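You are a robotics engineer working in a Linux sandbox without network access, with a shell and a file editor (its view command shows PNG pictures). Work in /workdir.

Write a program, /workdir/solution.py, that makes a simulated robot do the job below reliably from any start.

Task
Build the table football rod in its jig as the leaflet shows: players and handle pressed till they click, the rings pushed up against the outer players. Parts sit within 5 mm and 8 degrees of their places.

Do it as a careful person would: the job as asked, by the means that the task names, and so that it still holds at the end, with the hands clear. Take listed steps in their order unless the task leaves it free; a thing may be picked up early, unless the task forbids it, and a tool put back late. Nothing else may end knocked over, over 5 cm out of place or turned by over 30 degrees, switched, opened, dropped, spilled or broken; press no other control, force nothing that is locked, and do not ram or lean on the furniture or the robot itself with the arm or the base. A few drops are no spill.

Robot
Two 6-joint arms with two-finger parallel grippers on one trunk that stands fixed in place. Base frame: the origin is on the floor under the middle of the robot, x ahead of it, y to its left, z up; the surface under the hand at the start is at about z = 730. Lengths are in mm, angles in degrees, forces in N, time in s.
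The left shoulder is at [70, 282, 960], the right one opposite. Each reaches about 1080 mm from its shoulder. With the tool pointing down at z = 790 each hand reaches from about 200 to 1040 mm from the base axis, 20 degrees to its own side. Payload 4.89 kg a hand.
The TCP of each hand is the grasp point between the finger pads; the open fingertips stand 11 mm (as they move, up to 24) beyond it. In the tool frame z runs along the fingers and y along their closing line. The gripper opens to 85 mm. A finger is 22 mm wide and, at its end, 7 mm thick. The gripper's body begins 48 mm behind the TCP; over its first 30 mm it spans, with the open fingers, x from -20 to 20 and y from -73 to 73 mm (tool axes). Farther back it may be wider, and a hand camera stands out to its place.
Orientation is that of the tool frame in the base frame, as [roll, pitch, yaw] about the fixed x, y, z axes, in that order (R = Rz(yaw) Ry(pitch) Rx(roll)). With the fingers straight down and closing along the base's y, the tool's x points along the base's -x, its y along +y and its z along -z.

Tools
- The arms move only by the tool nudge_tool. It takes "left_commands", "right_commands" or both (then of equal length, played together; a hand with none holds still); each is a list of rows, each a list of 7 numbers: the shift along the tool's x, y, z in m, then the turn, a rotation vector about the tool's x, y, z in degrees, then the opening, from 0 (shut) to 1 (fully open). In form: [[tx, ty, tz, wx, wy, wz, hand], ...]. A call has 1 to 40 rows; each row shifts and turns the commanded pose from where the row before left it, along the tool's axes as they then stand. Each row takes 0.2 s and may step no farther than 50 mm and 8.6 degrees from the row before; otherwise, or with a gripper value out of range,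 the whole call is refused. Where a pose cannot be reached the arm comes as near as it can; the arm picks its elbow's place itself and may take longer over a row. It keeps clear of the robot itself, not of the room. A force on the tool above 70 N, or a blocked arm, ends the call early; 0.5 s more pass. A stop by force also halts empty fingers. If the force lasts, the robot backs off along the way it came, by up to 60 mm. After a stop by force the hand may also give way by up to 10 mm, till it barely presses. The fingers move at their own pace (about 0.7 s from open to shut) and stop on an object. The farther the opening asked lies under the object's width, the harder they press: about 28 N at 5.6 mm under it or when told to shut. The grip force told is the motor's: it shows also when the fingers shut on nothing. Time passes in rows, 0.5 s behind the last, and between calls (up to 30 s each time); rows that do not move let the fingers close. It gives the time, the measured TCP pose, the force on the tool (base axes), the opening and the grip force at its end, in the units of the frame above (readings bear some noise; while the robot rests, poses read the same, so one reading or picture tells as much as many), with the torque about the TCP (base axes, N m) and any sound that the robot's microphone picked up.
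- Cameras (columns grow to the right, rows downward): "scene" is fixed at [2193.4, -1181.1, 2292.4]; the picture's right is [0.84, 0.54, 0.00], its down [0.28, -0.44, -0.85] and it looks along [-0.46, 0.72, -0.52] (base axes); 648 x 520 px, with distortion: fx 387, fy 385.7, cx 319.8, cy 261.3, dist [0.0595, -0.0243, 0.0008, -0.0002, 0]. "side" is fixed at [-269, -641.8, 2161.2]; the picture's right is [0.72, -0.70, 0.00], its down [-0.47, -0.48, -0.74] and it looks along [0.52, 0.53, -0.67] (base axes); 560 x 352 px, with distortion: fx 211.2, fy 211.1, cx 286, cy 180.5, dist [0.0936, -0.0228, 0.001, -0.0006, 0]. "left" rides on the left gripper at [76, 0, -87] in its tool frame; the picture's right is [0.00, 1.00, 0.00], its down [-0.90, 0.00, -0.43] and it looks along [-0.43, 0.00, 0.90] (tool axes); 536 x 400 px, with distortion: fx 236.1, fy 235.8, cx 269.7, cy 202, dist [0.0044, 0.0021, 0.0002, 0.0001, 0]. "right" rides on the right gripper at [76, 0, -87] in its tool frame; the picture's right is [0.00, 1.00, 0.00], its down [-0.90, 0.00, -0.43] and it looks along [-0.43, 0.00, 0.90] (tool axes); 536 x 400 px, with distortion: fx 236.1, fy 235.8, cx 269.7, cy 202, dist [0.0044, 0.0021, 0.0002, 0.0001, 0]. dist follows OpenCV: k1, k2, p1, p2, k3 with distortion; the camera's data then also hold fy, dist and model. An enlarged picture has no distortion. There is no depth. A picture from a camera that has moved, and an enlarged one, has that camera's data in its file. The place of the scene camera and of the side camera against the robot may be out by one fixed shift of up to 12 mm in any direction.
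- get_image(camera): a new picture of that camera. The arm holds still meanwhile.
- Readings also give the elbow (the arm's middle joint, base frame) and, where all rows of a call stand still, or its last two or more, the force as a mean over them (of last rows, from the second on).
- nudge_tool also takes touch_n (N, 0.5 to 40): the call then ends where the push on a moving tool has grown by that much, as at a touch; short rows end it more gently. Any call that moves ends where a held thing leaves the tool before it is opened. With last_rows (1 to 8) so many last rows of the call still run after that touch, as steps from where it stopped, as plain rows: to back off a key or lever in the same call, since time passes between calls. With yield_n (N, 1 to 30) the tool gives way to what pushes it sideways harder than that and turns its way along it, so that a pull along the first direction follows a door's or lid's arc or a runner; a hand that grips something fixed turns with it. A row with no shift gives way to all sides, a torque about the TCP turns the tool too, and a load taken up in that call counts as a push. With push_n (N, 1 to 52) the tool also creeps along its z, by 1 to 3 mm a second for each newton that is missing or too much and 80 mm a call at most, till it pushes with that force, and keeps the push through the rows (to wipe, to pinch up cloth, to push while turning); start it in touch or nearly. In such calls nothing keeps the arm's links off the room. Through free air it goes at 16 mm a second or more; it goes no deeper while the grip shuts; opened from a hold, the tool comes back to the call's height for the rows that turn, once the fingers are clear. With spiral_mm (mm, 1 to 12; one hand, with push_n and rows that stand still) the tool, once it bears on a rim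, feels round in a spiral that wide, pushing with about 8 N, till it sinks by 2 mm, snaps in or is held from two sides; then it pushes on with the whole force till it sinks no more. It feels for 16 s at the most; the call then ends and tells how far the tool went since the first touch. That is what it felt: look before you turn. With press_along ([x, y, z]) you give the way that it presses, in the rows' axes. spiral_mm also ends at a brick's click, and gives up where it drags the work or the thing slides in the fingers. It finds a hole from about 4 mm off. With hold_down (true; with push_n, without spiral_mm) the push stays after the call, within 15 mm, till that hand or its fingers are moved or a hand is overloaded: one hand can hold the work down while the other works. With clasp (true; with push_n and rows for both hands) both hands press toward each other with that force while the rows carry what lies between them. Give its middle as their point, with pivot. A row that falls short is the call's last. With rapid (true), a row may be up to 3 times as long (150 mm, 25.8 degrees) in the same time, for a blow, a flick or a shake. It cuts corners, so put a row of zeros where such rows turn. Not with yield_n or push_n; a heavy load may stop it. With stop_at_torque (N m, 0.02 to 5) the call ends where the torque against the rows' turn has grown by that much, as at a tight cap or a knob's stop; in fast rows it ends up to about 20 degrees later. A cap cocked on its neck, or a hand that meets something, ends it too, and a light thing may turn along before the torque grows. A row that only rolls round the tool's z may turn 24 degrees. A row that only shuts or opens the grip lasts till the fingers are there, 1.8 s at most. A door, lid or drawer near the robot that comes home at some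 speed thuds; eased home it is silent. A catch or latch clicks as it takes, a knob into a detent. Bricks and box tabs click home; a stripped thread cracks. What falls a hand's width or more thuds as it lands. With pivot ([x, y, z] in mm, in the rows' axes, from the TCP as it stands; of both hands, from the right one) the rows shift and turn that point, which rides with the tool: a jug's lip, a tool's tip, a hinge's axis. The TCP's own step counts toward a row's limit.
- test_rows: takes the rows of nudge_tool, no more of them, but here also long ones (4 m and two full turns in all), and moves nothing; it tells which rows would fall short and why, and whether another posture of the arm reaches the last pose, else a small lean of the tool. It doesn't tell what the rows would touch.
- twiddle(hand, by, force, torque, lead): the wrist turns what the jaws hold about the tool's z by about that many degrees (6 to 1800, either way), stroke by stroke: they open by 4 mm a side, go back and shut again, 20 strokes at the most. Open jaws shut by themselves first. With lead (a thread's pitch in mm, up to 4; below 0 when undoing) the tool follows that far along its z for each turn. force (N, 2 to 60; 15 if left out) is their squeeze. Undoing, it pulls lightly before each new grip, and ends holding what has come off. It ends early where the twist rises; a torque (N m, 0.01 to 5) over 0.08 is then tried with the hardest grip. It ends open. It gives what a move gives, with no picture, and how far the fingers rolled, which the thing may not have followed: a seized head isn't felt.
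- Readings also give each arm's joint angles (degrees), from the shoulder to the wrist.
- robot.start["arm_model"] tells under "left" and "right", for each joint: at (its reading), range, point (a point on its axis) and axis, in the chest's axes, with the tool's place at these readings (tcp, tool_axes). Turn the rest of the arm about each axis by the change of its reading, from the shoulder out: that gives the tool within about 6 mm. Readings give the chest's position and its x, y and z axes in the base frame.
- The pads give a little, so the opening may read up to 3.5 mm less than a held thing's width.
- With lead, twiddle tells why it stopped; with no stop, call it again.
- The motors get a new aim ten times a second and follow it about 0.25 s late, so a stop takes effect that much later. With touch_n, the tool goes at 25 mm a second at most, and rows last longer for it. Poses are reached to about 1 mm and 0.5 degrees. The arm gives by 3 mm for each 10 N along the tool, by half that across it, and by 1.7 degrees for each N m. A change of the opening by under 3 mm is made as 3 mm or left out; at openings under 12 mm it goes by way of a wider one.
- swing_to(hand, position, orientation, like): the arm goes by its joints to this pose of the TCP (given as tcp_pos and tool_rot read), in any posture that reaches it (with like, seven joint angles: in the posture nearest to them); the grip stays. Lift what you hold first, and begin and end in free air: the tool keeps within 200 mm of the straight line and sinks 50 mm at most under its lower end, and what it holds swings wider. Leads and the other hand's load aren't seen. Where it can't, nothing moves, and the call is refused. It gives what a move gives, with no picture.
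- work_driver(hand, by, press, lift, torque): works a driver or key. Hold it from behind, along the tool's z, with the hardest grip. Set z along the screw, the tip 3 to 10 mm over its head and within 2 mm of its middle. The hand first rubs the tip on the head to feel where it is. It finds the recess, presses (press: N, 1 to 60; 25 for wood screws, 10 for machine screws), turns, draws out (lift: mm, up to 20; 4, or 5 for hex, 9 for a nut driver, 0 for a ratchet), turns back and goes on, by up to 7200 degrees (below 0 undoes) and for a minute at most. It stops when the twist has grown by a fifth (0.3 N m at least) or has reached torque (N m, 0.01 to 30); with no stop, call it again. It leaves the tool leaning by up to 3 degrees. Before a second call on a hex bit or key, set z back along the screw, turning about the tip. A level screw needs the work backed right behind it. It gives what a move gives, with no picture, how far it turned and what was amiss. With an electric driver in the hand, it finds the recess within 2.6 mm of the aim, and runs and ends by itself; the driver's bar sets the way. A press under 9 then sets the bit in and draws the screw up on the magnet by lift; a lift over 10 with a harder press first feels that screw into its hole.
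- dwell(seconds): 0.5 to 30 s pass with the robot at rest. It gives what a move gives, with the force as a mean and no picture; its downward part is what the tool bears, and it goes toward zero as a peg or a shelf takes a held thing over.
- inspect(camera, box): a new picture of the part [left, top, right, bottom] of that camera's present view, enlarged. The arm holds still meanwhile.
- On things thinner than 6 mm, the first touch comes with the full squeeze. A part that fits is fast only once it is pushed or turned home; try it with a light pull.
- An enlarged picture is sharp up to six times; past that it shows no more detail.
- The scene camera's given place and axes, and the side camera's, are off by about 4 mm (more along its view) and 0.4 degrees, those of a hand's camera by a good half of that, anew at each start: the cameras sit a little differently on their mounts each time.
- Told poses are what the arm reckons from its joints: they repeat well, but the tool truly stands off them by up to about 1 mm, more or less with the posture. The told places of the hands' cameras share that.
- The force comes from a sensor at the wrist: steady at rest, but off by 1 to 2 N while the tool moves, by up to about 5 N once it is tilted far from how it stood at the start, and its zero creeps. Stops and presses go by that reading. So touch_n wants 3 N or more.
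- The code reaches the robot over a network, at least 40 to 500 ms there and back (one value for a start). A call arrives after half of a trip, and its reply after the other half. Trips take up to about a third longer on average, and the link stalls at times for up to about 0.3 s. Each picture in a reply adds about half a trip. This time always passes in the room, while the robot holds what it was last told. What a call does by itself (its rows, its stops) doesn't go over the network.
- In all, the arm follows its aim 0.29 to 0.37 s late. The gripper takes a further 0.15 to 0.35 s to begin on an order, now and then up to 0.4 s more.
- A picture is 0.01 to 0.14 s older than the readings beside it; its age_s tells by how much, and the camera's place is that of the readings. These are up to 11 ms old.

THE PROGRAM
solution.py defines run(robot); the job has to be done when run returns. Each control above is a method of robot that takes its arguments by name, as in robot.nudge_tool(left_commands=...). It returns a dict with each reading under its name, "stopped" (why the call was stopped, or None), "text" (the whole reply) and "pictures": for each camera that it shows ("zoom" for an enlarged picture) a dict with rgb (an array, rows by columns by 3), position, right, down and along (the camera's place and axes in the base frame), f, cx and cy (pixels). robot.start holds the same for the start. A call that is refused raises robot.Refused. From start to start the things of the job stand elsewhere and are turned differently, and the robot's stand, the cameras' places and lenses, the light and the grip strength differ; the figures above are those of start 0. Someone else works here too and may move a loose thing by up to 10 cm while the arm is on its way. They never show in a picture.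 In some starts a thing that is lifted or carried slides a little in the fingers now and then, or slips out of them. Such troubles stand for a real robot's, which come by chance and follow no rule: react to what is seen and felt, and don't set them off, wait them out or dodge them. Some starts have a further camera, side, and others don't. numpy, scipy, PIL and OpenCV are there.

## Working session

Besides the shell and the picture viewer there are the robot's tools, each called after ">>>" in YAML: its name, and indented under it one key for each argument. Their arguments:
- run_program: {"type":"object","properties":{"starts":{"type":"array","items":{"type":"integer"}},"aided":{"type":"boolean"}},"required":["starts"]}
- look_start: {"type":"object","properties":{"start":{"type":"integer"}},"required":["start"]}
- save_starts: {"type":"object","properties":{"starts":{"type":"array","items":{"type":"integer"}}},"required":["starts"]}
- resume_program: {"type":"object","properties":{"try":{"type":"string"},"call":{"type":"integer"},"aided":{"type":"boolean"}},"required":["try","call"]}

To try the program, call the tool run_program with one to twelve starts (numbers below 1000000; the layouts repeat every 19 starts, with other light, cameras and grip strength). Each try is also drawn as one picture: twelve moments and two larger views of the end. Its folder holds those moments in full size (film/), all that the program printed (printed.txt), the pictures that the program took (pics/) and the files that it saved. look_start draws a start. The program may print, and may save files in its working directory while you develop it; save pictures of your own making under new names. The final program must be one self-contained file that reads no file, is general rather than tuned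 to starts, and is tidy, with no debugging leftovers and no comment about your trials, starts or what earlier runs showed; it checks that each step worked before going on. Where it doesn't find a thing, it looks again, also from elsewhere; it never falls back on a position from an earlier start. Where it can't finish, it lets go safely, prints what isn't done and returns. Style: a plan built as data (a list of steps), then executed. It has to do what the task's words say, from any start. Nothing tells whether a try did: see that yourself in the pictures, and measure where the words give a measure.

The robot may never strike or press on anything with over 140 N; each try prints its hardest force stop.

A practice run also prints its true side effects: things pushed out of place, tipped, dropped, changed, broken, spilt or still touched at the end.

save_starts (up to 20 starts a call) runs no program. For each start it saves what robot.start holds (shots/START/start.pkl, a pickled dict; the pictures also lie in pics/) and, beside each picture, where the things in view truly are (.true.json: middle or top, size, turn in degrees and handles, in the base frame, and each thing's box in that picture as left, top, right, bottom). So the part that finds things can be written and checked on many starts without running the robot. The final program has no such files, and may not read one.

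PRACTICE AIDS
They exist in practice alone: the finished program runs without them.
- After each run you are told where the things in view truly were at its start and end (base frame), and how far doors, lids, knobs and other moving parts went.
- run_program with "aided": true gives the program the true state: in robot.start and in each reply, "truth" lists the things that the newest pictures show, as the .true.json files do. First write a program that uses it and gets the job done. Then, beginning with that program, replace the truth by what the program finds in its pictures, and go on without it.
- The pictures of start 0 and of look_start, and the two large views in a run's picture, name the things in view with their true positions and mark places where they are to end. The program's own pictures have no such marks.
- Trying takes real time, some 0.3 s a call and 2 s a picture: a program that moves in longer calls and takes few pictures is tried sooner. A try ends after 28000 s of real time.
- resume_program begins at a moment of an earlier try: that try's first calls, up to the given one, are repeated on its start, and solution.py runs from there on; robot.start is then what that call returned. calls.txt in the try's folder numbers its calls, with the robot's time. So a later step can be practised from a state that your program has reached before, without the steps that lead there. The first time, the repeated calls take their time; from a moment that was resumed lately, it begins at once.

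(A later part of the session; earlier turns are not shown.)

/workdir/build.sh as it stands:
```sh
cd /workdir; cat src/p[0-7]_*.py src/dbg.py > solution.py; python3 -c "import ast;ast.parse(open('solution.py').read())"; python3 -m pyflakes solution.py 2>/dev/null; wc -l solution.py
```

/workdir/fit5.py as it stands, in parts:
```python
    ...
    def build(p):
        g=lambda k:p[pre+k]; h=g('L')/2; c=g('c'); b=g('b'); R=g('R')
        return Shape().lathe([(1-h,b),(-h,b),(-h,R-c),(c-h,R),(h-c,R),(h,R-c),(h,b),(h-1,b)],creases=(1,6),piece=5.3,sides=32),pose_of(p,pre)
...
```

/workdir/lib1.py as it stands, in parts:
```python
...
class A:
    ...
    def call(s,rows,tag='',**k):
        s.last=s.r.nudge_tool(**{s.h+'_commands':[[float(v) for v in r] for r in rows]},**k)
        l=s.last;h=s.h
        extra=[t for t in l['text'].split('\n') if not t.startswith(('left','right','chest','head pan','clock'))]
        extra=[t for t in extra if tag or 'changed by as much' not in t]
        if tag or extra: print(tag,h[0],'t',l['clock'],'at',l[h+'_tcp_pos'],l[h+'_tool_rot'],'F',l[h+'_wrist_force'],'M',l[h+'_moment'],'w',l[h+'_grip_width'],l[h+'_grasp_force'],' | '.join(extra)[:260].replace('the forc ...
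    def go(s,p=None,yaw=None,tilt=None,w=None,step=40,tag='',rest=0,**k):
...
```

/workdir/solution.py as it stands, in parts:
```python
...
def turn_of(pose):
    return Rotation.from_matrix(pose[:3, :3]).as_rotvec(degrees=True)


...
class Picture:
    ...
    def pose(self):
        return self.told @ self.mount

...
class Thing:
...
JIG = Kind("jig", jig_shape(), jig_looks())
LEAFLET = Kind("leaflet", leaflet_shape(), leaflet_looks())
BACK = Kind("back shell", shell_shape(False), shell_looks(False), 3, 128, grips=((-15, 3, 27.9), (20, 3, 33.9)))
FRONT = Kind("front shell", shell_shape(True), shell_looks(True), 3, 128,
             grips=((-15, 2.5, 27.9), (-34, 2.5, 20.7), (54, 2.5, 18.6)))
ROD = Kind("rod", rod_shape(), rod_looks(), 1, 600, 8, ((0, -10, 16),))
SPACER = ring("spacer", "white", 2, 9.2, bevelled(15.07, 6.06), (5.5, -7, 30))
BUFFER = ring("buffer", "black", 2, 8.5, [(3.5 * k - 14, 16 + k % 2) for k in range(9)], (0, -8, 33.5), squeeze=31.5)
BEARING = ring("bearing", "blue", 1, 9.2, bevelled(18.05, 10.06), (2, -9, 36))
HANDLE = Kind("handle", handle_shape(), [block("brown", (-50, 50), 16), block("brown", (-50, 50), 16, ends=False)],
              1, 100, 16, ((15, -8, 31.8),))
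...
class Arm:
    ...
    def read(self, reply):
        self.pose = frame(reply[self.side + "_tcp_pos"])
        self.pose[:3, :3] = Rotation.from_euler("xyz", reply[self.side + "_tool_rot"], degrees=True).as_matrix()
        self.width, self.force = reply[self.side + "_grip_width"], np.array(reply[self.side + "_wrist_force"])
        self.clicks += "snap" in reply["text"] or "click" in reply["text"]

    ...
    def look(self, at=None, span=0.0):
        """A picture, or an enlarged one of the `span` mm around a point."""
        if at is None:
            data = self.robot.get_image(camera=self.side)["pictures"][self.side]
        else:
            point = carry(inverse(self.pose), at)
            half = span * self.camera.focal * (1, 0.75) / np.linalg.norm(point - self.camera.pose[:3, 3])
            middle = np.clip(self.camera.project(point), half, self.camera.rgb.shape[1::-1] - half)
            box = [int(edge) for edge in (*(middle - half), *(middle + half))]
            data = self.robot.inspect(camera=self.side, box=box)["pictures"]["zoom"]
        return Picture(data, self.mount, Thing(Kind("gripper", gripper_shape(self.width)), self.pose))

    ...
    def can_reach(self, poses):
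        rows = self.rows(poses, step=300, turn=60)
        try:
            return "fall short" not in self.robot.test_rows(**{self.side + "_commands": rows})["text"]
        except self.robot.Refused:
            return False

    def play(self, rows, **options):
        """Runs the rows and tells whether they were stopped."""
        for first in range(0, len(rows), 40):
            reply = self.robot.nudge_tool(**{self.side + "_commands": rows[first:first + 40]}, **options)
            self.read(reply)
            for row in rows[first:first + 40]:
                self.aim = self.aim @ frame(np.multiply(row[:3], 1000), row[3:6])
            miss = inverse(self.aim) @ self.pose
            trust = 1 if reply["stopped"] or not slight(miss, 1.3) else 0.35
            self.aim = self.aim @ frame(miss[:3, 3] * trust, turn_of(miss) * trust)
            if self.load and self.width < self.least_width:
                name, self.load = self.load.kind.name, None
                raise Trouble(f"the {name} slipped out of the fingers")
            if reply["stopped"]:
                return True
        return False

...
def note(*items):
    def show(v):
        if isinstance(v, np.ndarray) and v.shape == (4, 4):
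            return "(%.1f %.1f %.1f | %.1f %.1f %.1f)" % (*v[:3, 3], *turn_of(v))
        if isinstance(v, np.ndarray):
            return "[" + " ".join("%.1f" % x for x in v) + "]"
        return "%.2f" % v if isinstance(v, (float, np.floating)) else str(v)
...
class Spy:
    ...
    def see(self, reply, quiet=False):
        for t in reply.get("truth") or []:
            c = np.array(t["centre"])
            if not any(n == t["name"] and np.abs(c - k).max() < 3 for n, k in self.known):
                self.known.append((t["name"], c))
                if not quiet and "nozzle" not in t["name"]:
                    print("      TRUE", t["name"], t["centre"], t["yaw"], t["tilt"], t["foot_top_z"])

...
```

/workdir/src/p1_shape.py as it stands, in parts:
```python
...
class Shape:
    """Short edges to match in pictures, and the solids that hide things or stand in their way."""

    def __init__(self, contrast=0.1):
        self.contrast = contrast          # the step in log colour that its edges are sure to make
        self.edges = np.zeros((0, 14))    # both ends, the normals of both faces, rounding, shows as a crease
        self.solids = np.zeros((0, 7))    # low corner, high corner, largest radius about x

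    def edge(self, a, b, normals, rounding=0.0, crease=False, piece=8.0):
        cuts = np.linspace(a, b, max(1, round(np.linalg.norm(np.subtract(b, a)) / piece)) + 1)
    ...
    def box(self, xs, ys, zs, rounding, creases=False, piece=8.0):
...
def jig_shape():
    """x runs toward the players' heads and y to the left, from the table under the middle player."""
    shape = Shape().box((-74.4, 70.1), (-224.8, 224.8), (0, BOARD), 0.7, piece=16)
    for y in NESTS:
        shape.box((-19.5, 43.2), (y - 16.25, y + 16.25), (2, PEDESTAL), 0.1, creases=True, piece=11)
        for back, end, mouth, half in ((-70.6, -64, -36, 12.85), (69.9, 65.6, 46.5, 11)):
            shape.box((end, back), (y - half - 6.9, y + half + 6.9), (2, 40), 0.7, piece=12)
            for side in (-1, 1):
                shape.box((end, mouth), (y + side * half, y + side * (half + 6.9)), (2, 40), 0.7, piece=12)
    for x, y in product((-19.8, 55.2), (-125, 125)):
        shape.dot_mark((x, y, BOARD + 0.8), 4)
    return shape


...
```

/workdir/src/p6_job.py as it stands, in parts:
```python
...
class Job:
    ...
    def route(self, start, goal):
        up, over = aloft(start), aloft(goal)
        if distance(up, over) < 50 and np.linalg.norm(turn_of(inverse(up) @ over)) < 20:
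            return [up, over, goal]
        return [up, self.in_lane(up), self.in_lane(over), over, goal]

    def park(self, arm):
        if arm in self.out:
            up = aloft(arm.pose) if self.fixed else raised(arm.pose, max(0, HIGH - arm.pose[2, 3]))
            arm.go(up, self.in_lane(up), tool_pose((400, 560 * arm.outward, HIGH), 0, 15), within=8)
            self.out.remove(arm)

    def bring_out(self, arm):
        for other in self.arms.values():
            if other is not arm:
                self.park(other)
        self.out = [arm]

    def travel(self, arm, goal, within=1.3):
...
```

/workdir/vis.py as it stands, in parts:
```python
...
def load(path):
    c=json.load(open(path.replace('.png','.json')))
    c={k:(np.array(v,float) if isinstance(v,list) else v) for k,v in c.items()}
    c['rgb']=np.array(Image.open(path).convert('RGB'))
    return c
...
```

```bash
cd /workdir && cat > src/dbg.py <<'EOF'


import pickle, time, sys, base64, zlib
LOG, STATES, NOTES = [], {}, open("notes.txt", "w", buffering=1)
RESUME = None
_locate, _run, _carry_out, _print = locate, run, carry_out, print


def note(*items):
    def show(v):
        if isinstance(v, np.ndarray) and v.shape == (4, 4):
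            return "(%.1f %.1f %.1f | %.1f %.1f %.1f)" % (*v[:3, 3], *turn_of(v))
        if isinstance(v, np.ndarray):
            return "[" + " ".join("%.1f" % x for x in v) + "]"
        return "%.2f" % v if isinstance(v, (float, np.floating)) else str(v)
    _print(*map(show, items), file=NOTES)


def print(*items):
    _print(*items)
    _print(*items, file=NOTES)


def locate(pictures, kind, guess, loose, hiders=(), loose_mount=(0, 0, 0, 0, 0, 0)):
    pics = [(p.told.copy(), p.centre, p.mount.copy(), p.gripper.pose, p.gripper.kind.shape.solids[0, 1] * 2 + 1) for p in pictures]
    out = _locate(pictures, kind, guess, loose, hiders, loose_mount)
    LOG.append(dict(pics=pics, kind=kind.name, guess=guess.copy(), loose=np.array(loose), by=sys._getframe(1).f_code.co_name,
                    hiders=[(t.kind.name, t.pose.copy()) for t in hiders], out=out))
    return out


def carry_out(job, step, troubles):
    spy = job.arms["left"].robot
    dump = lambda things: [(t.kind.name, t.pose.copy()) for t in things]
    STATES[step.text] = dict(call=spy.n, fixed=dump(job.fixed), built=dump(job.built), loose=dump(job.loose), surveys=job.surveys,
                             out=[a.side for a in job.out],
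                             arms={s: dict(jig=a.jig, mount=a.mount.copy(), opening=a.opening, aim=a.aim, pose=a.pose) for s, a in job.arms.items()})
    note("AT call", spy.n, "cpu", time.process_time())
    return _carry_out(job, step, troubles)


class Spy:
    def __init__(self, robot):
        self._r, self.start, self.Refused, self.known, self.n, self.last = robot, robot.start, robot.Refused, [], 0, None
        self.see(robot.start, True)

    def see(self, reply, quiet=False):
        self.truth = reply.get("truth") or []
        for t in self.truth:
            c = np.array(t["centre"])
            if not any(n == t["name"] and np.abs(c - k).max() < 3 for n, k in self.known):
                self.known.append((t["name"], c))
                if not quiet and "nozzle" not in t["name"]:
                    note("      TRUE", t["name"], t["centre"], t["yaw"], t["tilt"], t["foot_top_z"])

    def __getattr__(self, name):
        def call(**k):
            self.n += 1
            reply = getattr(self._r, name)(**k)
            if name in ("get_image", "inspect"):
                self.see(reply)
            elif name == "nudge_tool":
                self.last, text = reply, reply["text"]
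                if "heard" in text or (reply["stopped"] and "as much as was asked" not in str(reply["stopped"])):
                    note("      CALL", self.n, reply.get("clock"), str(reply["stopped"])[:100], text[text.find("heard"):][:40].split("\n")[0] if "heard" in text else "")
            return reply
        return call


def resumed_job(spy):
    state, start = pickle.loads(zlib.decompress(base64.b64decode(RESUME)))
    kinds = {k.name: k for k in (JIG, LEAFLET, BACK, FRONT, ROD, SPACER, BUFFER, BEARING, HANDLE)}
    spy.start, spy.n = start, state["call"]
    job = Job(spy)
    for name in ("fixed", "built", "loose"):
        setattr(job, name, [Thing(kinds[k], p) for k, p in state[name]])
    job.surveys, job.out = state["surveys"], [job.arms[s] for s in state["out"]]
    for s, a in job.arms.items():
        d = state["arms"][s]
        a.jig, a.opening, a.aim, a.pose = d["jig"], d["opening"], d["aim"], d["pose"]
        a.mount[:] = d["mount"]
    return job, state["step"]


def run(robot):
    global Job, PLAN
    spy = Spy(robot)
    STATES["start"] = {k: v for k, v in robot.start.items() if k != "pictures"}
    if not RESUME:
        STATES["start"]["pictures"] = {s: {**robot.start["pictures"][s], "rgb": np.zeros_like(robot.start["pictures"][s]["rgb"])} for s in ("left", "right")}
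    try:
        if RESUME:
            job, text = resumed_job(spy)
            STATES["start"] = spy.start
            if "experiment" in globals():
                return experiment(job, spy)
            Job = lambda robot: job
            PLAN = PLAN[[s.text for s in PLAN].index(text):]
        _run(spy)
    finally:
        pickle.dump(LOG, open("log.pkl", "wb"))
        pickle.dump(STATES, open("states.pkl", "wb"))
EOF
cat > res.py <<'EOF'
"""python3 res.py RUN 'step text' [exp.py]: builds a solution.py that resumes at that step"""
import sys,glob,pickle,base64,zlib,subprocess
subprocess.run('bash build.sh',shell=True)
d=glob.glob(f'runs/{sys.argv[1]}*')[0]; S=pickle.load(open(d+'/states.pkl','rb'))
k=[k for k in S if sys.argv[2] in k][0]; st=dict(S[k],step=k)
with open('solution.py','a') as f:
    f.write('\nRESUME = %r\n'%base64.b64encode(zlib.compress(pickle.dumps((st,S['start'])))).decode())
    if len(sys.argv)>3: f.write(open(sys.argv[3]).read())
print(d,k,'call',st['call'])
EOF
python3 - <<'EOF'
s=open('/workdir/src/p1_shape.py').read()
s=s.replace("Shape().box((-74.4, 70.1)","Shape().box((-75, 69.5)").replace("shape.box((-19.5, 43.2)","shape.box((-20.1, 42.6)")
s=s.replace("((-70.6, -64, -36, 12.85), (69.9, 65.6, 46.5, 11))","((-71.2, -64.6, -36.6, 12.85), (69.3, 65, 45.9, 11))").replace("product((-19.8, 55.2)","product((-20.4, 54.6)")
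open('/workdir/src/p1_shape.py','w').write(s)
s=open('/workdir/src/p6_job.py').read()
s=s.replace('''    def bring_out(self, arm):
        for other in self.arms.values():
            if other is not arm:
                self.park(other)
        self.out = [arm]
''','''    def make_way(self, arm):
        for other in self.arms.values():
            if other is not arm:
                self.park(other)

    def bring_out(self, arm):
        self.make_way(arm)
        self.out = [arm]
''')
s=s.replace('''                if max(map(arm.reach, [tool, *goals])) < 1000 and \\
                        arm.can_reach([*self.route(arm.pose, tool), *self.route(tool, goals[0]), *goals[1:]]):
                    return arm, tool, hold, width
''','''                if max(map(arm.reach, [tool, *goals])) < 1000:
                    self.make_way(arm)
                    if arm.can_reach([*self.route(arm.pose, tool), *self.route(tool, goals[0]), *goals[1:]]):
                        return arm, tool, hold, width
''')
open('/workdir/src/p6_job.py','w').write(s)
EOF
bash build.sh
```

```text
1300 solution.py
```

>>> run_program:
  starts: [4,5,7]
  aided: true

```text
start 4: the program ran to its end; ended at 948 s after 450 calls; force stops 0; side effects: none; picture: runs/022_start4/film.png
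truly, at the start (base frame, mm): player back shell middle [506.0, 353.0, 739.0], turned -69.0 degrees; player back shell middle [465.0, -185.0, 739.0], turned 160.0 degrees; player back shell middle [544.0, -400.0, 739.0], turned -169.0 degrees; football rod middle [781.0, -80.0, 758.0], turned 0.0 degrees; spacer middle [722.0, 74.0, 749.0], turned 0.0 degrees; buffer middle [722.0, -74.0, 751.0], turned 91.0 degrees; spacer middle [722.0, 149.0, 749.0], turned 0.0 degrees; buffer middle [722.0, -139.0, 751.0], turned -90.0 degrees; bearing middle [722.0, 5.0, 753.0], turned 180.0 degrees; player front shell middle [462.0, 145.0, 737.0], turned 150.0 degrees; player front shell middle [478.0, -32.0, 737.0], turned -171.0 degrees; player front shell middle [584.0, -560.0, 737.0], turned -125.0 degrees; rod handle middle [722.0, -255.0, 750.0], turned -2.0 degrees; leaflet middle [992.0, -74.0, 863.0], turned -91.0 degrees
truly, at the end (base frame, mm): player back shell middle [606.0, 149.0, 770.0], turned -90.0 degrees; player back shell middle [606.0, -40.0, 770.0], turned -90.0 degrees; player back shell middle [607.0, -230.0, 770.0], turned -90.0 degrees; football rod middle [626.0, -75.0, 775.0], turned -180.0 degrees; spacer middle [722.0, 74.0, 749.0], turned 0.0 degrees; buffer middle [722.0, -74.0, 751.0], turned 91.0 degrees; spacer middle [722.0, 149.0, 749.0], turned 0.0 degrees; buffer middle [722.0, -139.0, 751.0], turned -90.0 degrees; bearing middle [722.0, 5.0, 753.0], turned 180.0 degrees; player front shell middle [427.0, 193.0, 737.0], turned -115.0 degrees; player front shell middle [606.0, 149.0, 782.0], turned -90.0 degrees; player front shell middle [606.0, -40.0, 782.0], turned -90.0 degrees; rod handle middle [722.0, -255.0, 750.0], turned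 -2.0 degrees
Trouble in 'lay the left front shell': the front shell slipped out of the fingers
Trouble in 'lay the right front shell': no front shell is to be found
Trouble in 'lay the right front shell': no front shell is to be found
Trouble in 'lay the right front shell': no front shell is to be found
Trouble in 'lay the right front shell': no front shell is to be found
Not done: lay the right front shell; press the right front shell; thread the left spacer; thread the left buffer; thread the right spacer; thread the right buffer; thread the bearing; put the handle on; press the handle home; push the right rings up; push the left rings up

start 5: the program ran to its end; ended at 609 s after 420 calls; force stops 0; side effects: none; picture: runs/022_start5/film.png
truly, at the start (base frame, mm): player back shell middle [522.0, 232.0, 739.0], turned 36.0 degrees; player back shell middle [465.0, -347.0, 739.0], turned 140.0 degrees; player back shell middle [674.0, -445.0, 739.0], turned -119.0 degrees; football rod middle [781.0, -130.0, 758.0], turned 0.0 degrees; spacer middle [721.0, 24.0, 749.0], turned 0.0 degrees; buffer middle [722.0, -124.0, 751.0], turned 91.0 degrees; spacer middle [721.0, 99.0, 749.0], turned 0.0 degrees; buffer middle [722.0, -189.0, 751.0], turned -90.0 degrees; bearing middle [722.0, -45.0, 753.0], turned -180.0 degrees; player front shell middle [663.0, 246.0, 737.0], turned -24.0 degrees; player front shell middle [461.0, 66.0, 737.0], turned 16.0 degrees; player front shell middle [590.0, -582.0, 737.0], turned -75.0 degrees; rod handle middle [722.0, -305.0, 750.0], turned -2.0 degrees
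truly, at the end (base frame, mm): player back shell middle [606.0, 99.0, 770.0], turned -90.0 degrees; player back shell middle [606.0, -89.0, 770.0], turned -90.0 degrees; player back shell middle [606.0, -279.0, 770.0], turned -90.0 degrees; football rod middle [625.0, -123.0, 775.0], turned -180.0 degrees; spacer middle [625.0, -303.0, 774.0], turned 180.0 degrees; buffer middle [625.0, 143.0, 774.0], turned 179.0 degrees; spacer middle [625.0, 122.0, 774.0], turned 0.0 degrees; buffer middle [625.0, -323.0, 774.0], turned 0.0 degrees; bearing middle [625.0, -347.0, 774.0], turned 180.0 degrees; player front shell middle [606.0, 99.0, 782.0], turned -90.0 degrees; player front shell middle [606.0, -89.0, 782.0], turned -90.0 degrees; player front shell middle [606.0, -279.0, 782.0], turned -90.0 degrees; rod handle middle [625.0, -423.0, 774.0], turned 0.0 degrees
Trouble in 'thread the left buffer': the fingers missed the buffer
The rod is built.

start 7: the program ran to its end; ended at 714 s after 401 calls; force stops 0; side effects: none; picture: runs/022_start7/film.png
truly, at the start (base frame, mm): player back shell middle [435.0, 389.0, 739.0], turned -49.0 degrees; player back shell middle [328.0, -178.0, 739.0], turned -159.0 degrees; player back shell middle [392.0, -468.0, 739.0], turned 38.0 degrees; football rod middle [631.0, -30.0, 758.0], turned 0.0 degrees; spacer middle [572.0, 124.0, 749.0], turned 0.0 degrees; buffer middle [572.0, -24.0, 751.0], turned 91.0 degrees; spacer middle [572.0, 199.0, 749.0], turned 0.0 degrees; buffer middle [572.0, -89.0, 751.0], turned -90.0 degrees; bearing middle [572.0, 55.0, 753.0], turned 180.0 degrees; player front shell middle [560.0, 398.0, 737.0], turned 31.0 degrees; player front shell middle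 [342.0, 113.0, 737.0], turned 2.0 degrees; player front shell middle [435.0, -306.0, 737.0], turned 103.0 degrees; rod handle middle [572.0, -205.0, 750.0], turned -2.0 degrees; leaflet middle [804.0, 67.0, 863.0], turned -80.0 degrees
truly, at the end (base frame, mm): player back shell middle [455.0, 199.0, 770.0], turned -90.0 degrees; player back shell middle [456.0, 11.0, 770.0], turned -90.0 degrees; player back shell middle [457.0, -179.0, 770.0], turned -90.0 degrees; football rod middle [475.0, -23.0, 775.0], turned -180.0 degrees; spacer middle [476.0, -203.0, 774.0], turned -180.0 degrees; buffer middle [474.0, 242.0, 774.0], turned 173.0 degrees; spacer middle [474.0, 222.0, 774.0], turned 1.0 degrees; buffer middle [476.0, -223.0, 774.0], turned -180.0 degrees; bearing middle [476.0, -247.0, 774.0], turned -180.0 degrees; player front shell middle [455.0, 199.0, 782.0], turned -90.0 degrees; player front shell middle [456.0, 11.0, 782.0], turned -90.0 degrees; player front shell middle [457.0, -180.0, 782.0], turned -90.0 degrees; rod handle middle [476.0, -323.0, 774.0], turned 2.0 degrees; wash nozzle middle [370.0, -840.0, 746.0], turned -90.0 degrees; wash nozzle middle [430.0, -840.0, 746.0], turned -90.0 degrees; wash nozzle middle [490.0, -840.0, 746.0], turned -90.0 degrees
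The rod is built.
```

```bash
cd /workdir; grep -A62 "STEP lay the left front" runs/022_start4/notes.txt | cut -c1-170 | grep -v near; grep -A12 "^survey" runs/022_start4/notes.txt | sed -n '14,50p'; for s in 4 5 7; do grep -E "^(seat|width)" runs/022_start$s/notes.txt | cut -c1-40 | tr '\n' ';'; echo; done
```

```text
STEP lay the left front shell
look front shell (0.4 0.8 0.0 | 0.0 0.0 -0.0) 0.79
look front shell (0.1 -0.3 0.0 | 0.0 0.0 -0.0) 0.78
grasp left (470.5 157.0 756.2 | -156.1 -89.2 -0.5) 27.90 at (463.0 144.6 730.0 | -0.0 -0.0 -120.5)
      CALL 129 248.90 stopped in row 6 (left hand): the held thing left the tool; the commanded pose is now the measured o 
Trouble in 'lay the left front shell': the front shell slipped out of the fingers
STEP lay the left front shell
      TRUE player front shell [427.0, 193.0, 737.0] -115.00 180 [730.0, 744.0]
look front shell (-0.1 0.1 0.0 | 0.0 0.0 0.0) 0.73
look front shell (0.7 -0.0 0.0 | 0.0 0.0 0.0) 0.73
grasp left (476.9 -17.1 756.5 | -117.3 -136.4 -0.1) 27.90 at (479.0 -32.2 730.0 | 0.0 0.0 -81.4)
      TRUE player front shell [605.0, 107.0, 806.0] -90.00 0 [799.0, 813.0]
load front shell (-0.0 -0.5 0.0 | 0.0 -0.4 -0.0) 0.69 wide (0.5 -0.5 -0.7 | -0.0 -1.5 0.1) 0.73
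target (-0.4 0.3 0.0 | 0.0 0.0 0.3) 0.64
seat (-0.6 -0.2 -0.9 | 0.1 -0.1 0.1) [0.7 -0.2 1.8]
      TRUE player front shell [606.0, 150.0, 783.0] -90.00 1 [775.0, 791.0]
confirm front shell (0.3 -0.5 1.3 | 0.0 -0.4 -0.3) 0.68
AT call 150 cpu 39.94
STEP press the left front shell
      CALL 159 287.60 None heard: snap
press 1.20 True -0.00
AT call 165 cpu 40.01
STEP lay the middle front shell
look front shell (-0.7 0.2 0.0 | 0.0 0.0 -0.0) 0.90
look front shell (-0.3 -0.0 0.0 | 0.0 0.0 -0.0) 0.82
grasp right (571.1 -552.0 756.7 | -54.5 -171.3 0.1) 27.90 at (583.6 -560.2 730.3 | 0.0 0.0 -35.2)
      TRUE player front shell [606.0, -83.0, 806.0] -90.00 0 [799.0, 813.0]
load front shell (0.2 0.2 0.2 | 0.0 -0.4 0.2) 0.83 wide (0.6 0.1 -0.2 | 0.0 -1.6 0.2) 0.78
target (0.0 0.3 0.0 | 0.0 -0.0 0.3) 0.81
seat (-0.0 0.1 -1.5 | 0.0 -0.1 -0.3) [0.1 0.7 0.7]
      TRUE player front shell [606.0, -40.0, 783.0] -89.00 1 [775.0, 791.0]
confirm front shell (-0.5 -0.3 1.6 | -0.0 0.5 0.2) 0.79
AT call 186 cpu 41.48
STEP press the middle front shell
      CALL 195 336.40 None heard: snap
press 1.33 True 0.13
AT call 201 cpu 41.54
STEP lay the right front shell
survey 
    jig (606.0 -41.3 730.3 | 0.0 0.1 -0.2) 
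    leaflet (898.0 -76.0 730.3 | 0.0 0.0 0.0) 
    buffer (723.4 -141.2 749.9 | -0.0 -0.0 -94.2) 
    bearing (723.7 3.4 752.0 | 0.0 0.0 91.4) 
    buffer (722.1 -76.0 751.6 | 0.0 0.0 90.1) 
    spacer (721.8 148.5 749.9 | 0.0 0.0 92.9) 
    spacer (722.6 73.4 749.9 | 0.0 0.0 89.3) 
    handle (721.9 -256.3 748.7 | 0.0 0.0 -89.1)
survey 
    jig (606.0 -41.3 730.3 | 0.0 0.1 -0.2) 
    leaflet (898.0 -76.0 730.3 | 0.0 0.0 0.0) 
    buffer (722.7 -75.9 752.8 | 0.0 0.0 94.6) 
    buffer (722.1 -138.1 751.5 | 0.0 0.0 178.5) 
    bearing (724.1 3.8 751.7 | 0.0 0.0 90.3) 
    spacer (723.7 72.6 750.4 | 0.0 0.0 91.4) 
    spacer (723.5 147.7 750.0 | 0.0 0.0 91.4) 
    handle (722.4 -255.9 749.5 | -0.0 -0.0 -90.7)
survey 
    jig (606.0 -41.3 730.3 | 0.0 0.1 -0.2) 
    leaflet (898.0 -76.0 730.3 | 0.0 0.0 0.0) 
    buffer (722.8 -140.6 750.5 | 0.0 0.0 87.4) 
    bearing (723.7 3.4 751.6 | 0.0 0.0 92.7) 
    buffer (724.5 -75.8 747.6 | 0.0 0.0 91.9) 
    spacer (721.5 148.6 750.4 | 0.0 0.0 94.0) 
    spacer (434.1 188.9 747.8 | 0.0 0.0 151.5) 
    handle (722.2 -256.1 748.9 | 0.0 0.0 -89.7)
--
survey 
    jig (606.0 -41.3 730.3 | 0.0 0.1 -0.2) 
    leaflet (898.0 -76.0 730.3 | 0.0 0.0 0.0) 
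    buffer (723.4 -141.2 749.9 | -0.0 -0.0 -94.2) 
    bearing (723.7 3.4 752.0 | 0.0 0.0 91.4) 
    buffer (722.1 -76.0 751.6 | 0.0 0.0 90.1) 
    spacer (721.8 148.5 749.9 | 0.0 0.0 92.9) 
    spacer (722.6 73.4 749.9 | 0.0 0.0 89.3) 
    handle (721.9 -256.3 748.7 | 0.0 0.0 -89.1)
survey 
    jig (606.0 -41.3 730.3 | 0.0 0.1 -0.2) 
    leaflet (898.0 -76.0 730.3 | 0.0 0.0 0.0) 
    buffer (722.7 -75.9 752.8 | 0.0 0.0 94.6) 
    buffer (722.1 -138.1 751.5 | 0.0 0.0 178.5) 
    bearing (724.1 3.8 751.7 | 0.0 0.0 90.3) 
    spacer (723.7 72.6 750.4 | 0.0 0.0 91.4) 
    spacer (723.5 147.7 750.0 | 0.0 0.0 91.4) 
    handle (722.4 -255.9 749.5 | -0.0 -0.0 -90.7)
survey 
    jig (606.0 -41.3 730.3 | 0.0 0.1 -0.2) 
    leaflet (898.0 -76.0 730.3 | 0.0 0.0 0.0) 
    buffer (722.8 -140.6 750.5 | 0.0 0.0 87.4) 
    bearing (723.7 3.4 751.6 | 0.0 0.0 92.7) 
    buffer (724.5 -75.8 747.6 | 0.0 0.0 91.9) 
    spacer (721.5 148.6 750.4 | 0.0 0.0 94.0) 
    spacer (434.1 188.9 747.8 | 0.0 0.0 151.5) 
    handle (722.2 -256.1 748.9 | 0.0 0.0 -89.7)
survey 
    jig (606.0 -41.3 730.3 | 0.0 0.1 -0.2) 
    leaflet (898.0 -76.0 730.3 | 0.0 0.0 0.0) 
    buffer (722.4 -138.1 750.7 | 0.0 0.0 177.4) 
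    buffer (723.2 -75.9 752.4 | 0.0 0.0 95.5) 
    bearing (724.6 3.8 751.7 | 0.0 0.0 91.8) 
    spacer (723.4 72.6 749.8 | 0.0 0.0 90.2) 
    spacer (723.4 147.8 749.9 | 0.0 0.0 92.9) 
    handle (722.5 -256.1 750.1 | -0.0 -0.0 -90.2)
seat (0.2 -0.2 0.2 | 0.0 -0.0 -0.1) [0.4;seat (-0.2 0.2 -0.2 | 0.1 -0.3 -0.2) [0.;seat (-0.3 -0.0 -0.3 | 0.0 -0.1 -0.0) [0;seat (-0.1 0.1 0.6 | -0.1 -0.2 -0.2) [0.;seat (-0.6 -0.2 -0.9 | 0.1 -0.1 0.1) [0.;seat (-0.0 0.1 -1.5 | 0.0 -0.1 -0.3) [0.;
seat (-0.4 -0.4 0.0 | 0.3 -0.2 0.0) [0.2;seat (-0.2 0.0 -0.2 | 0.1 -0.2 -0.1) [0.;seat (-0.6 0.0 0.1 | -0.0 -0.2 -0.4) [0.;seat (-0.4 -0.0 0.8 | -0.2 -0.2 0.0) [-0;seat (-0.6 -0.2 -1.5 | -0.0 -0.1 0.2) [0;seat (-0.3 0.1 -1.4 | 0.2 -0.4 -0.1) [-0;seat (0.1 0.2 -1.2 | 0.1 -0.4 0.1) [0.0 ;width 30.00;
seat (-0.3 0.2 -0.6 | 0.2 -0.0 0.1) [0.3;seat (-0.1 -0.1 -0.3 | 0.3 -0.2 -0.0) [0;seat (-0.3 0.4 -0.5 | 0.2 0.0 0.3) [0.2 ;seat (0.1 -0.4 0.3 | -0.2 0.0 -0.1) [0.1;seat (-0.2 0.0 -1.5 | -0.2 -0.0 0.2) [-0;seat (-0.4 0.4 -1.3 | -0.0 -0.3 0.2) [-0;seat (-0.3 -0.4 -1.1 | 0.1 -0.5 -0.2) [-;
```

```bash
cd /workdir; ls; ls src; wc -l src/*; cat src/p0_pose.py src/p1_shape.py
```

```text
build.sh
bundle.py
cal.pkl
coldev.py
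core.py
dev.py
dimfit.py
fit3.pkl
fit3.py
fit4.pkl
fit4.py
fit5.py
fit6.py
fitjig.py
fitparts.py
fitparts2.py
fitshell.py
jigpar.pkl
lay.py
lib0.py
lib1.py
mapdev.py
mont.py
pics
res.py
rp.py
runs
shots
solution.py
src
stage1.py
start0
t1.py
t2.py
t3.py
t4.py
t5.py
t6.py
t7.py
v
vis.py
dbg.py
old_rest.py
p0_pose.py
p1_shape.py
p2_picture.py
p3_sight.py
p4_parts.py
p5_arm.py
p6_job.py
p7_plan.py
x_arm0.py
  102 src/dbg.py
  173 src/old_rest.py
   71 src/p0_pose.py
  174 src/p1_shape.py
  153 src/p2_picture.py
  104 src/p3_sight.py
   92 src/p4_parts.py
  140 src/p5_arm.py
  403 src/p6_job.py
   61 src/p7_plan.py
   58 src/x_arm0.py
 1531 total
from dataclasses import dataclass
from functools import cached_property
from itertools import islice, product

import cv2
import numpy as np
from scipy.spatial.transform import Rotation

TABLE = 730.0
BOARD, PEDESTAL, AXIS = 12.0, 31.0, 45.0    # heights in the jig
NESTS = (190, 0, -190)                      # along the jig, from left to right
GROOVE = 20.0                               # from a shell's origin toward its head
COLLARS = 35.0                              # from the rod's middle to the middle between its collars


# ------------------------------------------------------------------ poses

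def frame(shift=(0, 0, 0), turn=(0, 0, 0)):
    """A 4x4 pose from a shift (mm) and a rotation vector (degrees)."""
    pose = np.eye(4)
    pose[:3, :3] = cv2.Rodrigues(np.radians(np.asarray(turn, float)))[0]
    pose[:3, 3] = shift
    return pose


def level(position, yaw=0.0):
    return frame(position, (0, 0, yaw))


def tool_pose(position, yaw=0.0, tilt=0.0):
    """Fingers down and the camera looking toward `yaw`; a positive tilt swings the camera in over the fingers."""
    return level(position, yaw) @ frame(turn=(0, 180 + tilt, 0))


def raised(pose, by):
    return frame((0, 0, by)) @ pose


def inverse(pose):
    return np.linalg.inv(pose)


def carry(pose, points):
    return np.asarray(points, float) @ pose[:3, :3].T + pose[:3, 3]


def turn_of(pose):
    return Rotation.from_matrix(pose[:3, :3]).as_rotvec(degrees=True)


def yaw_of(pose):
    return np.degrees(np.arctan2(-pose[0, 1], pose[1, 1]))


def distance(a, b):
    return np.linalg.norm(a[:3, 3] - b[:3, 3])


def slight(change, size):
    """Whether a change of pose is under so many mm and degrees."""
    return max(np.linalg.norm(change[:3, 3]), np.linalg.norm(turn_of(change))) < size


def unit(vectors):
    return vectors / np.maximum(np.linalg.norm(vectors, axis=-1, keepdims=True), 1e-9)


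def dot(a, b):
    return (a * b).sum(-1)


# ------------------------------------------------------------------ shapes

class Shape:
    """Short edges to match in pictures, and the solids that hide things or stand in their way."""

    def __init__(self, contrast=0.1):
        self.contrast = contrast          # the step in log colour that its edges are sure to make
        self.edges = np.zeros((0, 14))    # both ends, the normals of both faces, rounding, shows as a crease
        self.solids = np.zeros((0, 7))    # low corner, high corner, largest radius about x

    def edge(self, a, b, normals, rounding=0.0, crease=False, piece=8.0):
        cuts = np.linspace(a, b, max(1, round(np.linalg.norm(np.subtract(b, a)) / piece)) + 1)
        pieces = [np.r_[p, q, normals[0], normals[1], rounding, crease] for p, q in zip(cuts, cuts[1:])]
        self.edges = np.vstack([self.edges, *pieces])

    def solid(self, low, high, radius=np.inf):
        self.solids = np.vstack([self.solids, np.r_[low, high, radius]])
        return self

    def box(self, xs, ys, zs, rounding, creases=False, piece=8.0):
        low, high = np.array([sorted(xs), sorted(ys), sorted(zs)], float).T
        inner, axes = (low + rounding, high - rounding), np.eye(3)
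        for i, j in ((1, 2), (0, 2), (0, 1)):
            for si, sj in ((0, 0), (0, 1), (1, 0), (1, 1)):
                a, b = inner[0].copy(), inner[1].copy()
                a[i] = b[i] = inner[si][i]
                a[j] = b[j] = inner[sj][j]
                self.edge(a, b, (axes[i] * (2 * si - 1), axes[j] * (2 * sj - 1)), rounding, creases, piece)
        return self.solid(low + 0.3 * (1 + rounding), high - 0.3 * (1 + rounding))

    def mark(self, corners):
        """A flat, upward-facing polygon of another colour."""
        for a, b in zip(corners, np.roll(corners, -1, axis=0)):
            self.edge(a, b, ((0, 0, 1), (0, 0, 1)), crease=True)
        return self

    def dot_mark(self, centre, radius):
        angles = np.arange(8) * np.pi / 4
        return self.mark(centre + 1.04 * radius * np.stack([np.cos(angles), np.sin(angles), 0 * angles], 1))

    def lathe(self, profile, creases=(), piece=8.0, sides=36):
        """A body turned about x; the profile's (x, radius) points run over the outside from low x to high x."""
        angles = np.arange(sides + 1) * 2 * np.pi / sides
        spokes = np.stack([0 * angles, np.cos(angles), np.sin(angles)], 1) * 2 / (1 + np.cos(np.pi / sides))
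        middles, axis, faces = unit(spokes[1:] + spokes[:-1]), np.eye(3)[0], []
        for (x0, r0), (x1, r1) in zip(profile, profile[1:]):
            faces.append(unit(middles * (x1 - x0) - axis * (r1 - r0)))
            if x1 - x0 > 1.5:
                self.solid((x0 + 0.01, -r0, -r0), (x1 - 0.01, r0, r0), min(r0, r1) - 0.4)
                for k in range(sides):
                    self.edge(axis * x0 + spokes[k] * r0, axis * x1 + spokes[k] * r1,
                              (faces[-1][k - 1], faces[-1][k]), piece=piece)
        for n, (x, r) in enumerate(profile[1:-1]):
            for k in range(sides):
                self.edge(axis * x + spokes[k] * r, axis * x + spokes[k + 1] * r,
                          (faces[n][k], faces[n + 1][k]), crease=n + 1 in creases)
        return self

    def outline(self, eye):
        """Both ends of the edges that show from the eye."""
        a, b, first, second = (self.edges[:, k:k + 3] for k in (0, 3, 6, 9))
        sight = unit(eye - (a + b) / 2)
        facing = np.stack([dot(first, sight), dot(second, sight)])
        shown = (facing.prod(0) < 0) | ((facing.min(0) > 0.1) & (self.edges[:, 13] > 0))
        outward = unit(np.cross(b - a, sight))
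        outward *= (np.sign(dot(outward, first + second)) * self.edges[:, 12])[:, None]
        return np.stack([a + outward, b + outward])[:, shown]

    def cuts(self, starts, ends):
        """Which of the straight stretches pass through a solid."""
        start, ray = starts[:, None], (ends - starts)[:, None] + 1e-9
        low, high = (self.solids[:, :3] - start) / ray, (self.solids[:, 3:6] - start) / ray
        enter = np.maximum(np.minimum(low, high).max(-1), 0)
        leave = np.minimum(np.maximum(low, high).min(-1), 1)
        start, ray = start[..., 1:], ray[..., 1:]
        nearest = np.clip(-dot(start, ray) / dot(ray, ray), enter, leave)
        off_axis = np.linalg.norm(start + nearest[..., None] * ray, axis=-1)
        return ((enter < leave) & (off_axis < self.solids[:, 6])).any(1)


def blocked(starts, ends, things):
    """Which stretches pass through one of the things."""
    hit = np.zeros(len(starts), bool)
    for thing in things:
        hit |= thing.kind.shape.cuts(carry(inverse(thing.pose), starts), carry(inverse(thing.pose), ends))
    return hit


def fingertip(opening):
    """How far the fingertips stand beyond the TCP."""
    return float(np.interp(opening, [0, 25, 35, 51, 70, 85], [24.1, 24.0, 23.5, 21.0, 16.5, 11.3]))


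def gripper_shape(opening):
    shape, tip, pad = Shape(), fingertip(opening), opening / 2
    for x, ys, zs in ((12, (pad - 0.5, pad + 9), (tip - 45, tip + 0.5)),
                      (12, (pad, pad + 15), (tip - 45, tip - 12)),
                      (15, (pad, pad + 23), (-60, tip - 30)),
                      (21, (pad, pad + 33), (-60, tip - 42)),
                      (21, (pad / 2, max(pad + 33, 60)), (-60, min(tip - 58, -40)))):
        shape.solid((-x, ys[0], zs[0]), (x, ys[1], zs[1])).solid((-x, -ys[1], zs[0]), (x, -ys[0], zs[1]))
    return shape.solid((-21, -60, -80), (21, 60, -48)).solid((-38, -70, -140), (38, 70, -72))


def hand_points(opening):
    """Points all over the leading faces of the gripper, its camera and the wrist."""
    boxes = gripper_shape(opening).solid((38, -30, -140), (105, 30, -70)).solid((-60, -60, -260), (60, 60, -140)).solids
    return np.array([(x, y, box[5]) for box in boxes
                     for x in np.linspace(box[0], box[3], int(box[3] - box[0]) // 9 + 2)
                     for y in np.linspace(box[1], box[4], int(box[4] - box[1]) // 9 + 2)])


def leaflet_shape():
    """A tent card; the origin lies at the middle of its front foot."""
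    shape = Shape()
    for z in range(0, 265, 15):
        shape.solid((0.364 * z - 3, -215, z), (196 - 0.364 * z, 215, z + 15))
    return shape


def jig_shape():
    """x runs toward the players' heads and y to the left, from the table under the middle player."""
    shape = Shape().box((-75, 69.5), (-224.8, 224.8), (0, BOARD), 0.7, piece=16)
    for y in NESTS:
        shape.box((-20.1, 42.6), (y - 16.25, y + 16.25), (2, PEDESTAL), 0.1, creases=True, piece=11)
        for back, end, mouth, half in ((-71.2, -64.6, -36.6, 12.85), (69.3, 65, 45.9, 11)):
            shape.box((end, back), (y - half - 6.9, y + half + 6.9), (2, 40), 0.7, piece=12)
            for side in (-1, 1):
                shape.box((end, mouth), (y + side * half, y + side * (half + 6.9)), (2, 40), 0.7, piece=12)
    for x, y in product((-20.4, 54.6), (-125, 125)):
        shape.dot_mark((x, y, BOARD + 0.8), 4)
    return shape


def shell_shape(front):
    """x runs from the boot to the head; the origin lies under the foot of the shirt."""
    shape, cuts = Shape(), (-63.2, -47.75, -31.85, -20, 0, 43, 64.7)
    halves, roundings = (11.9, 9.9, 10.5, 14, 17.05, 9.5), (1.3, 2, 2.1, 2.4, 3.1, 3)
    depths = (12.7, 8.9, 9.1, 14, 14, 9.4) if front else (9.4, 8.9, 8.6, 14, 14, 8.8)
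    for xs, half, depth, rounding in zip(zip(cuts, cuts[1:]), halves, depths, roundings):
        shape.box(xs, (-half, half), (0, depth) if front else (14 - depth, 14), rounding, piece=7)
    x, _, z = shape.edges[:, :3].T / 2 + shape.edges[:, 3:6].T / 2
    shape.edges = shape.edges[(np.abs(x - GROOVE) > 10) | ((z > 7) == front)]
    if front:
        return shape.mark([(23.85, -14.5, 14.1), (31, -14.5, 14.1), (31, 14.5, 14.1), (23.85, 14.5, 14.1)])
    for x in (GROOVE - 8.3, GROOVE + 8.3):
        shape.edge((x, -14, 14), (x, 14, 14), ((0, 0, 1), (0, 0, 1)), crease=True)
    return shape.dot_mark((-10.2, 0, 17), 2.3)


def ring_shape(bore, profile):
    first, last = profile[0][0], profile[-1][0]
    return Shape().lathe([(first + 1, bore), (first, bore), *profile, (last, bore), (last - 1, bore)],
                         creases=(1, len(profile) + 2), piece=5)


def bevelled(radius, half):
    return [(-half, radius - 0.75), (0.75 - half, radius), (half - 0.75, radius), (half, radius - 0.75)]


def rod_shape():
    """The collars lie toward -x."""
    shape = Shape(0.03).lathe([(-300, 0), (-300, 6.8), (-298, 8), (298, 8), (300, 6.8), (300, 0)], piece=12)
    for x in (-COLLARS - 19.25, -COLLARS + 19.25):
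        shape.lathe([(x - 1, 8), (x - 1, 10.5), (x + 1, 10.5), (x + 1, 8)])
    return shape


def handle_shape():
    """The mouth lies toward -x."""
    return Shape().lathe([(-49, 8.4), (-49.9, 8.4), (-49.9, 15), (-47, 16.2), (-41.6, 16.05), (-34, 13.6), (10, 16.15),
                          (25, 16.2), (40.5, 15.8), (47.4, 13.8), (49.9, 12.3), (49.9, 0)], creases=(1,), piece=6)
```

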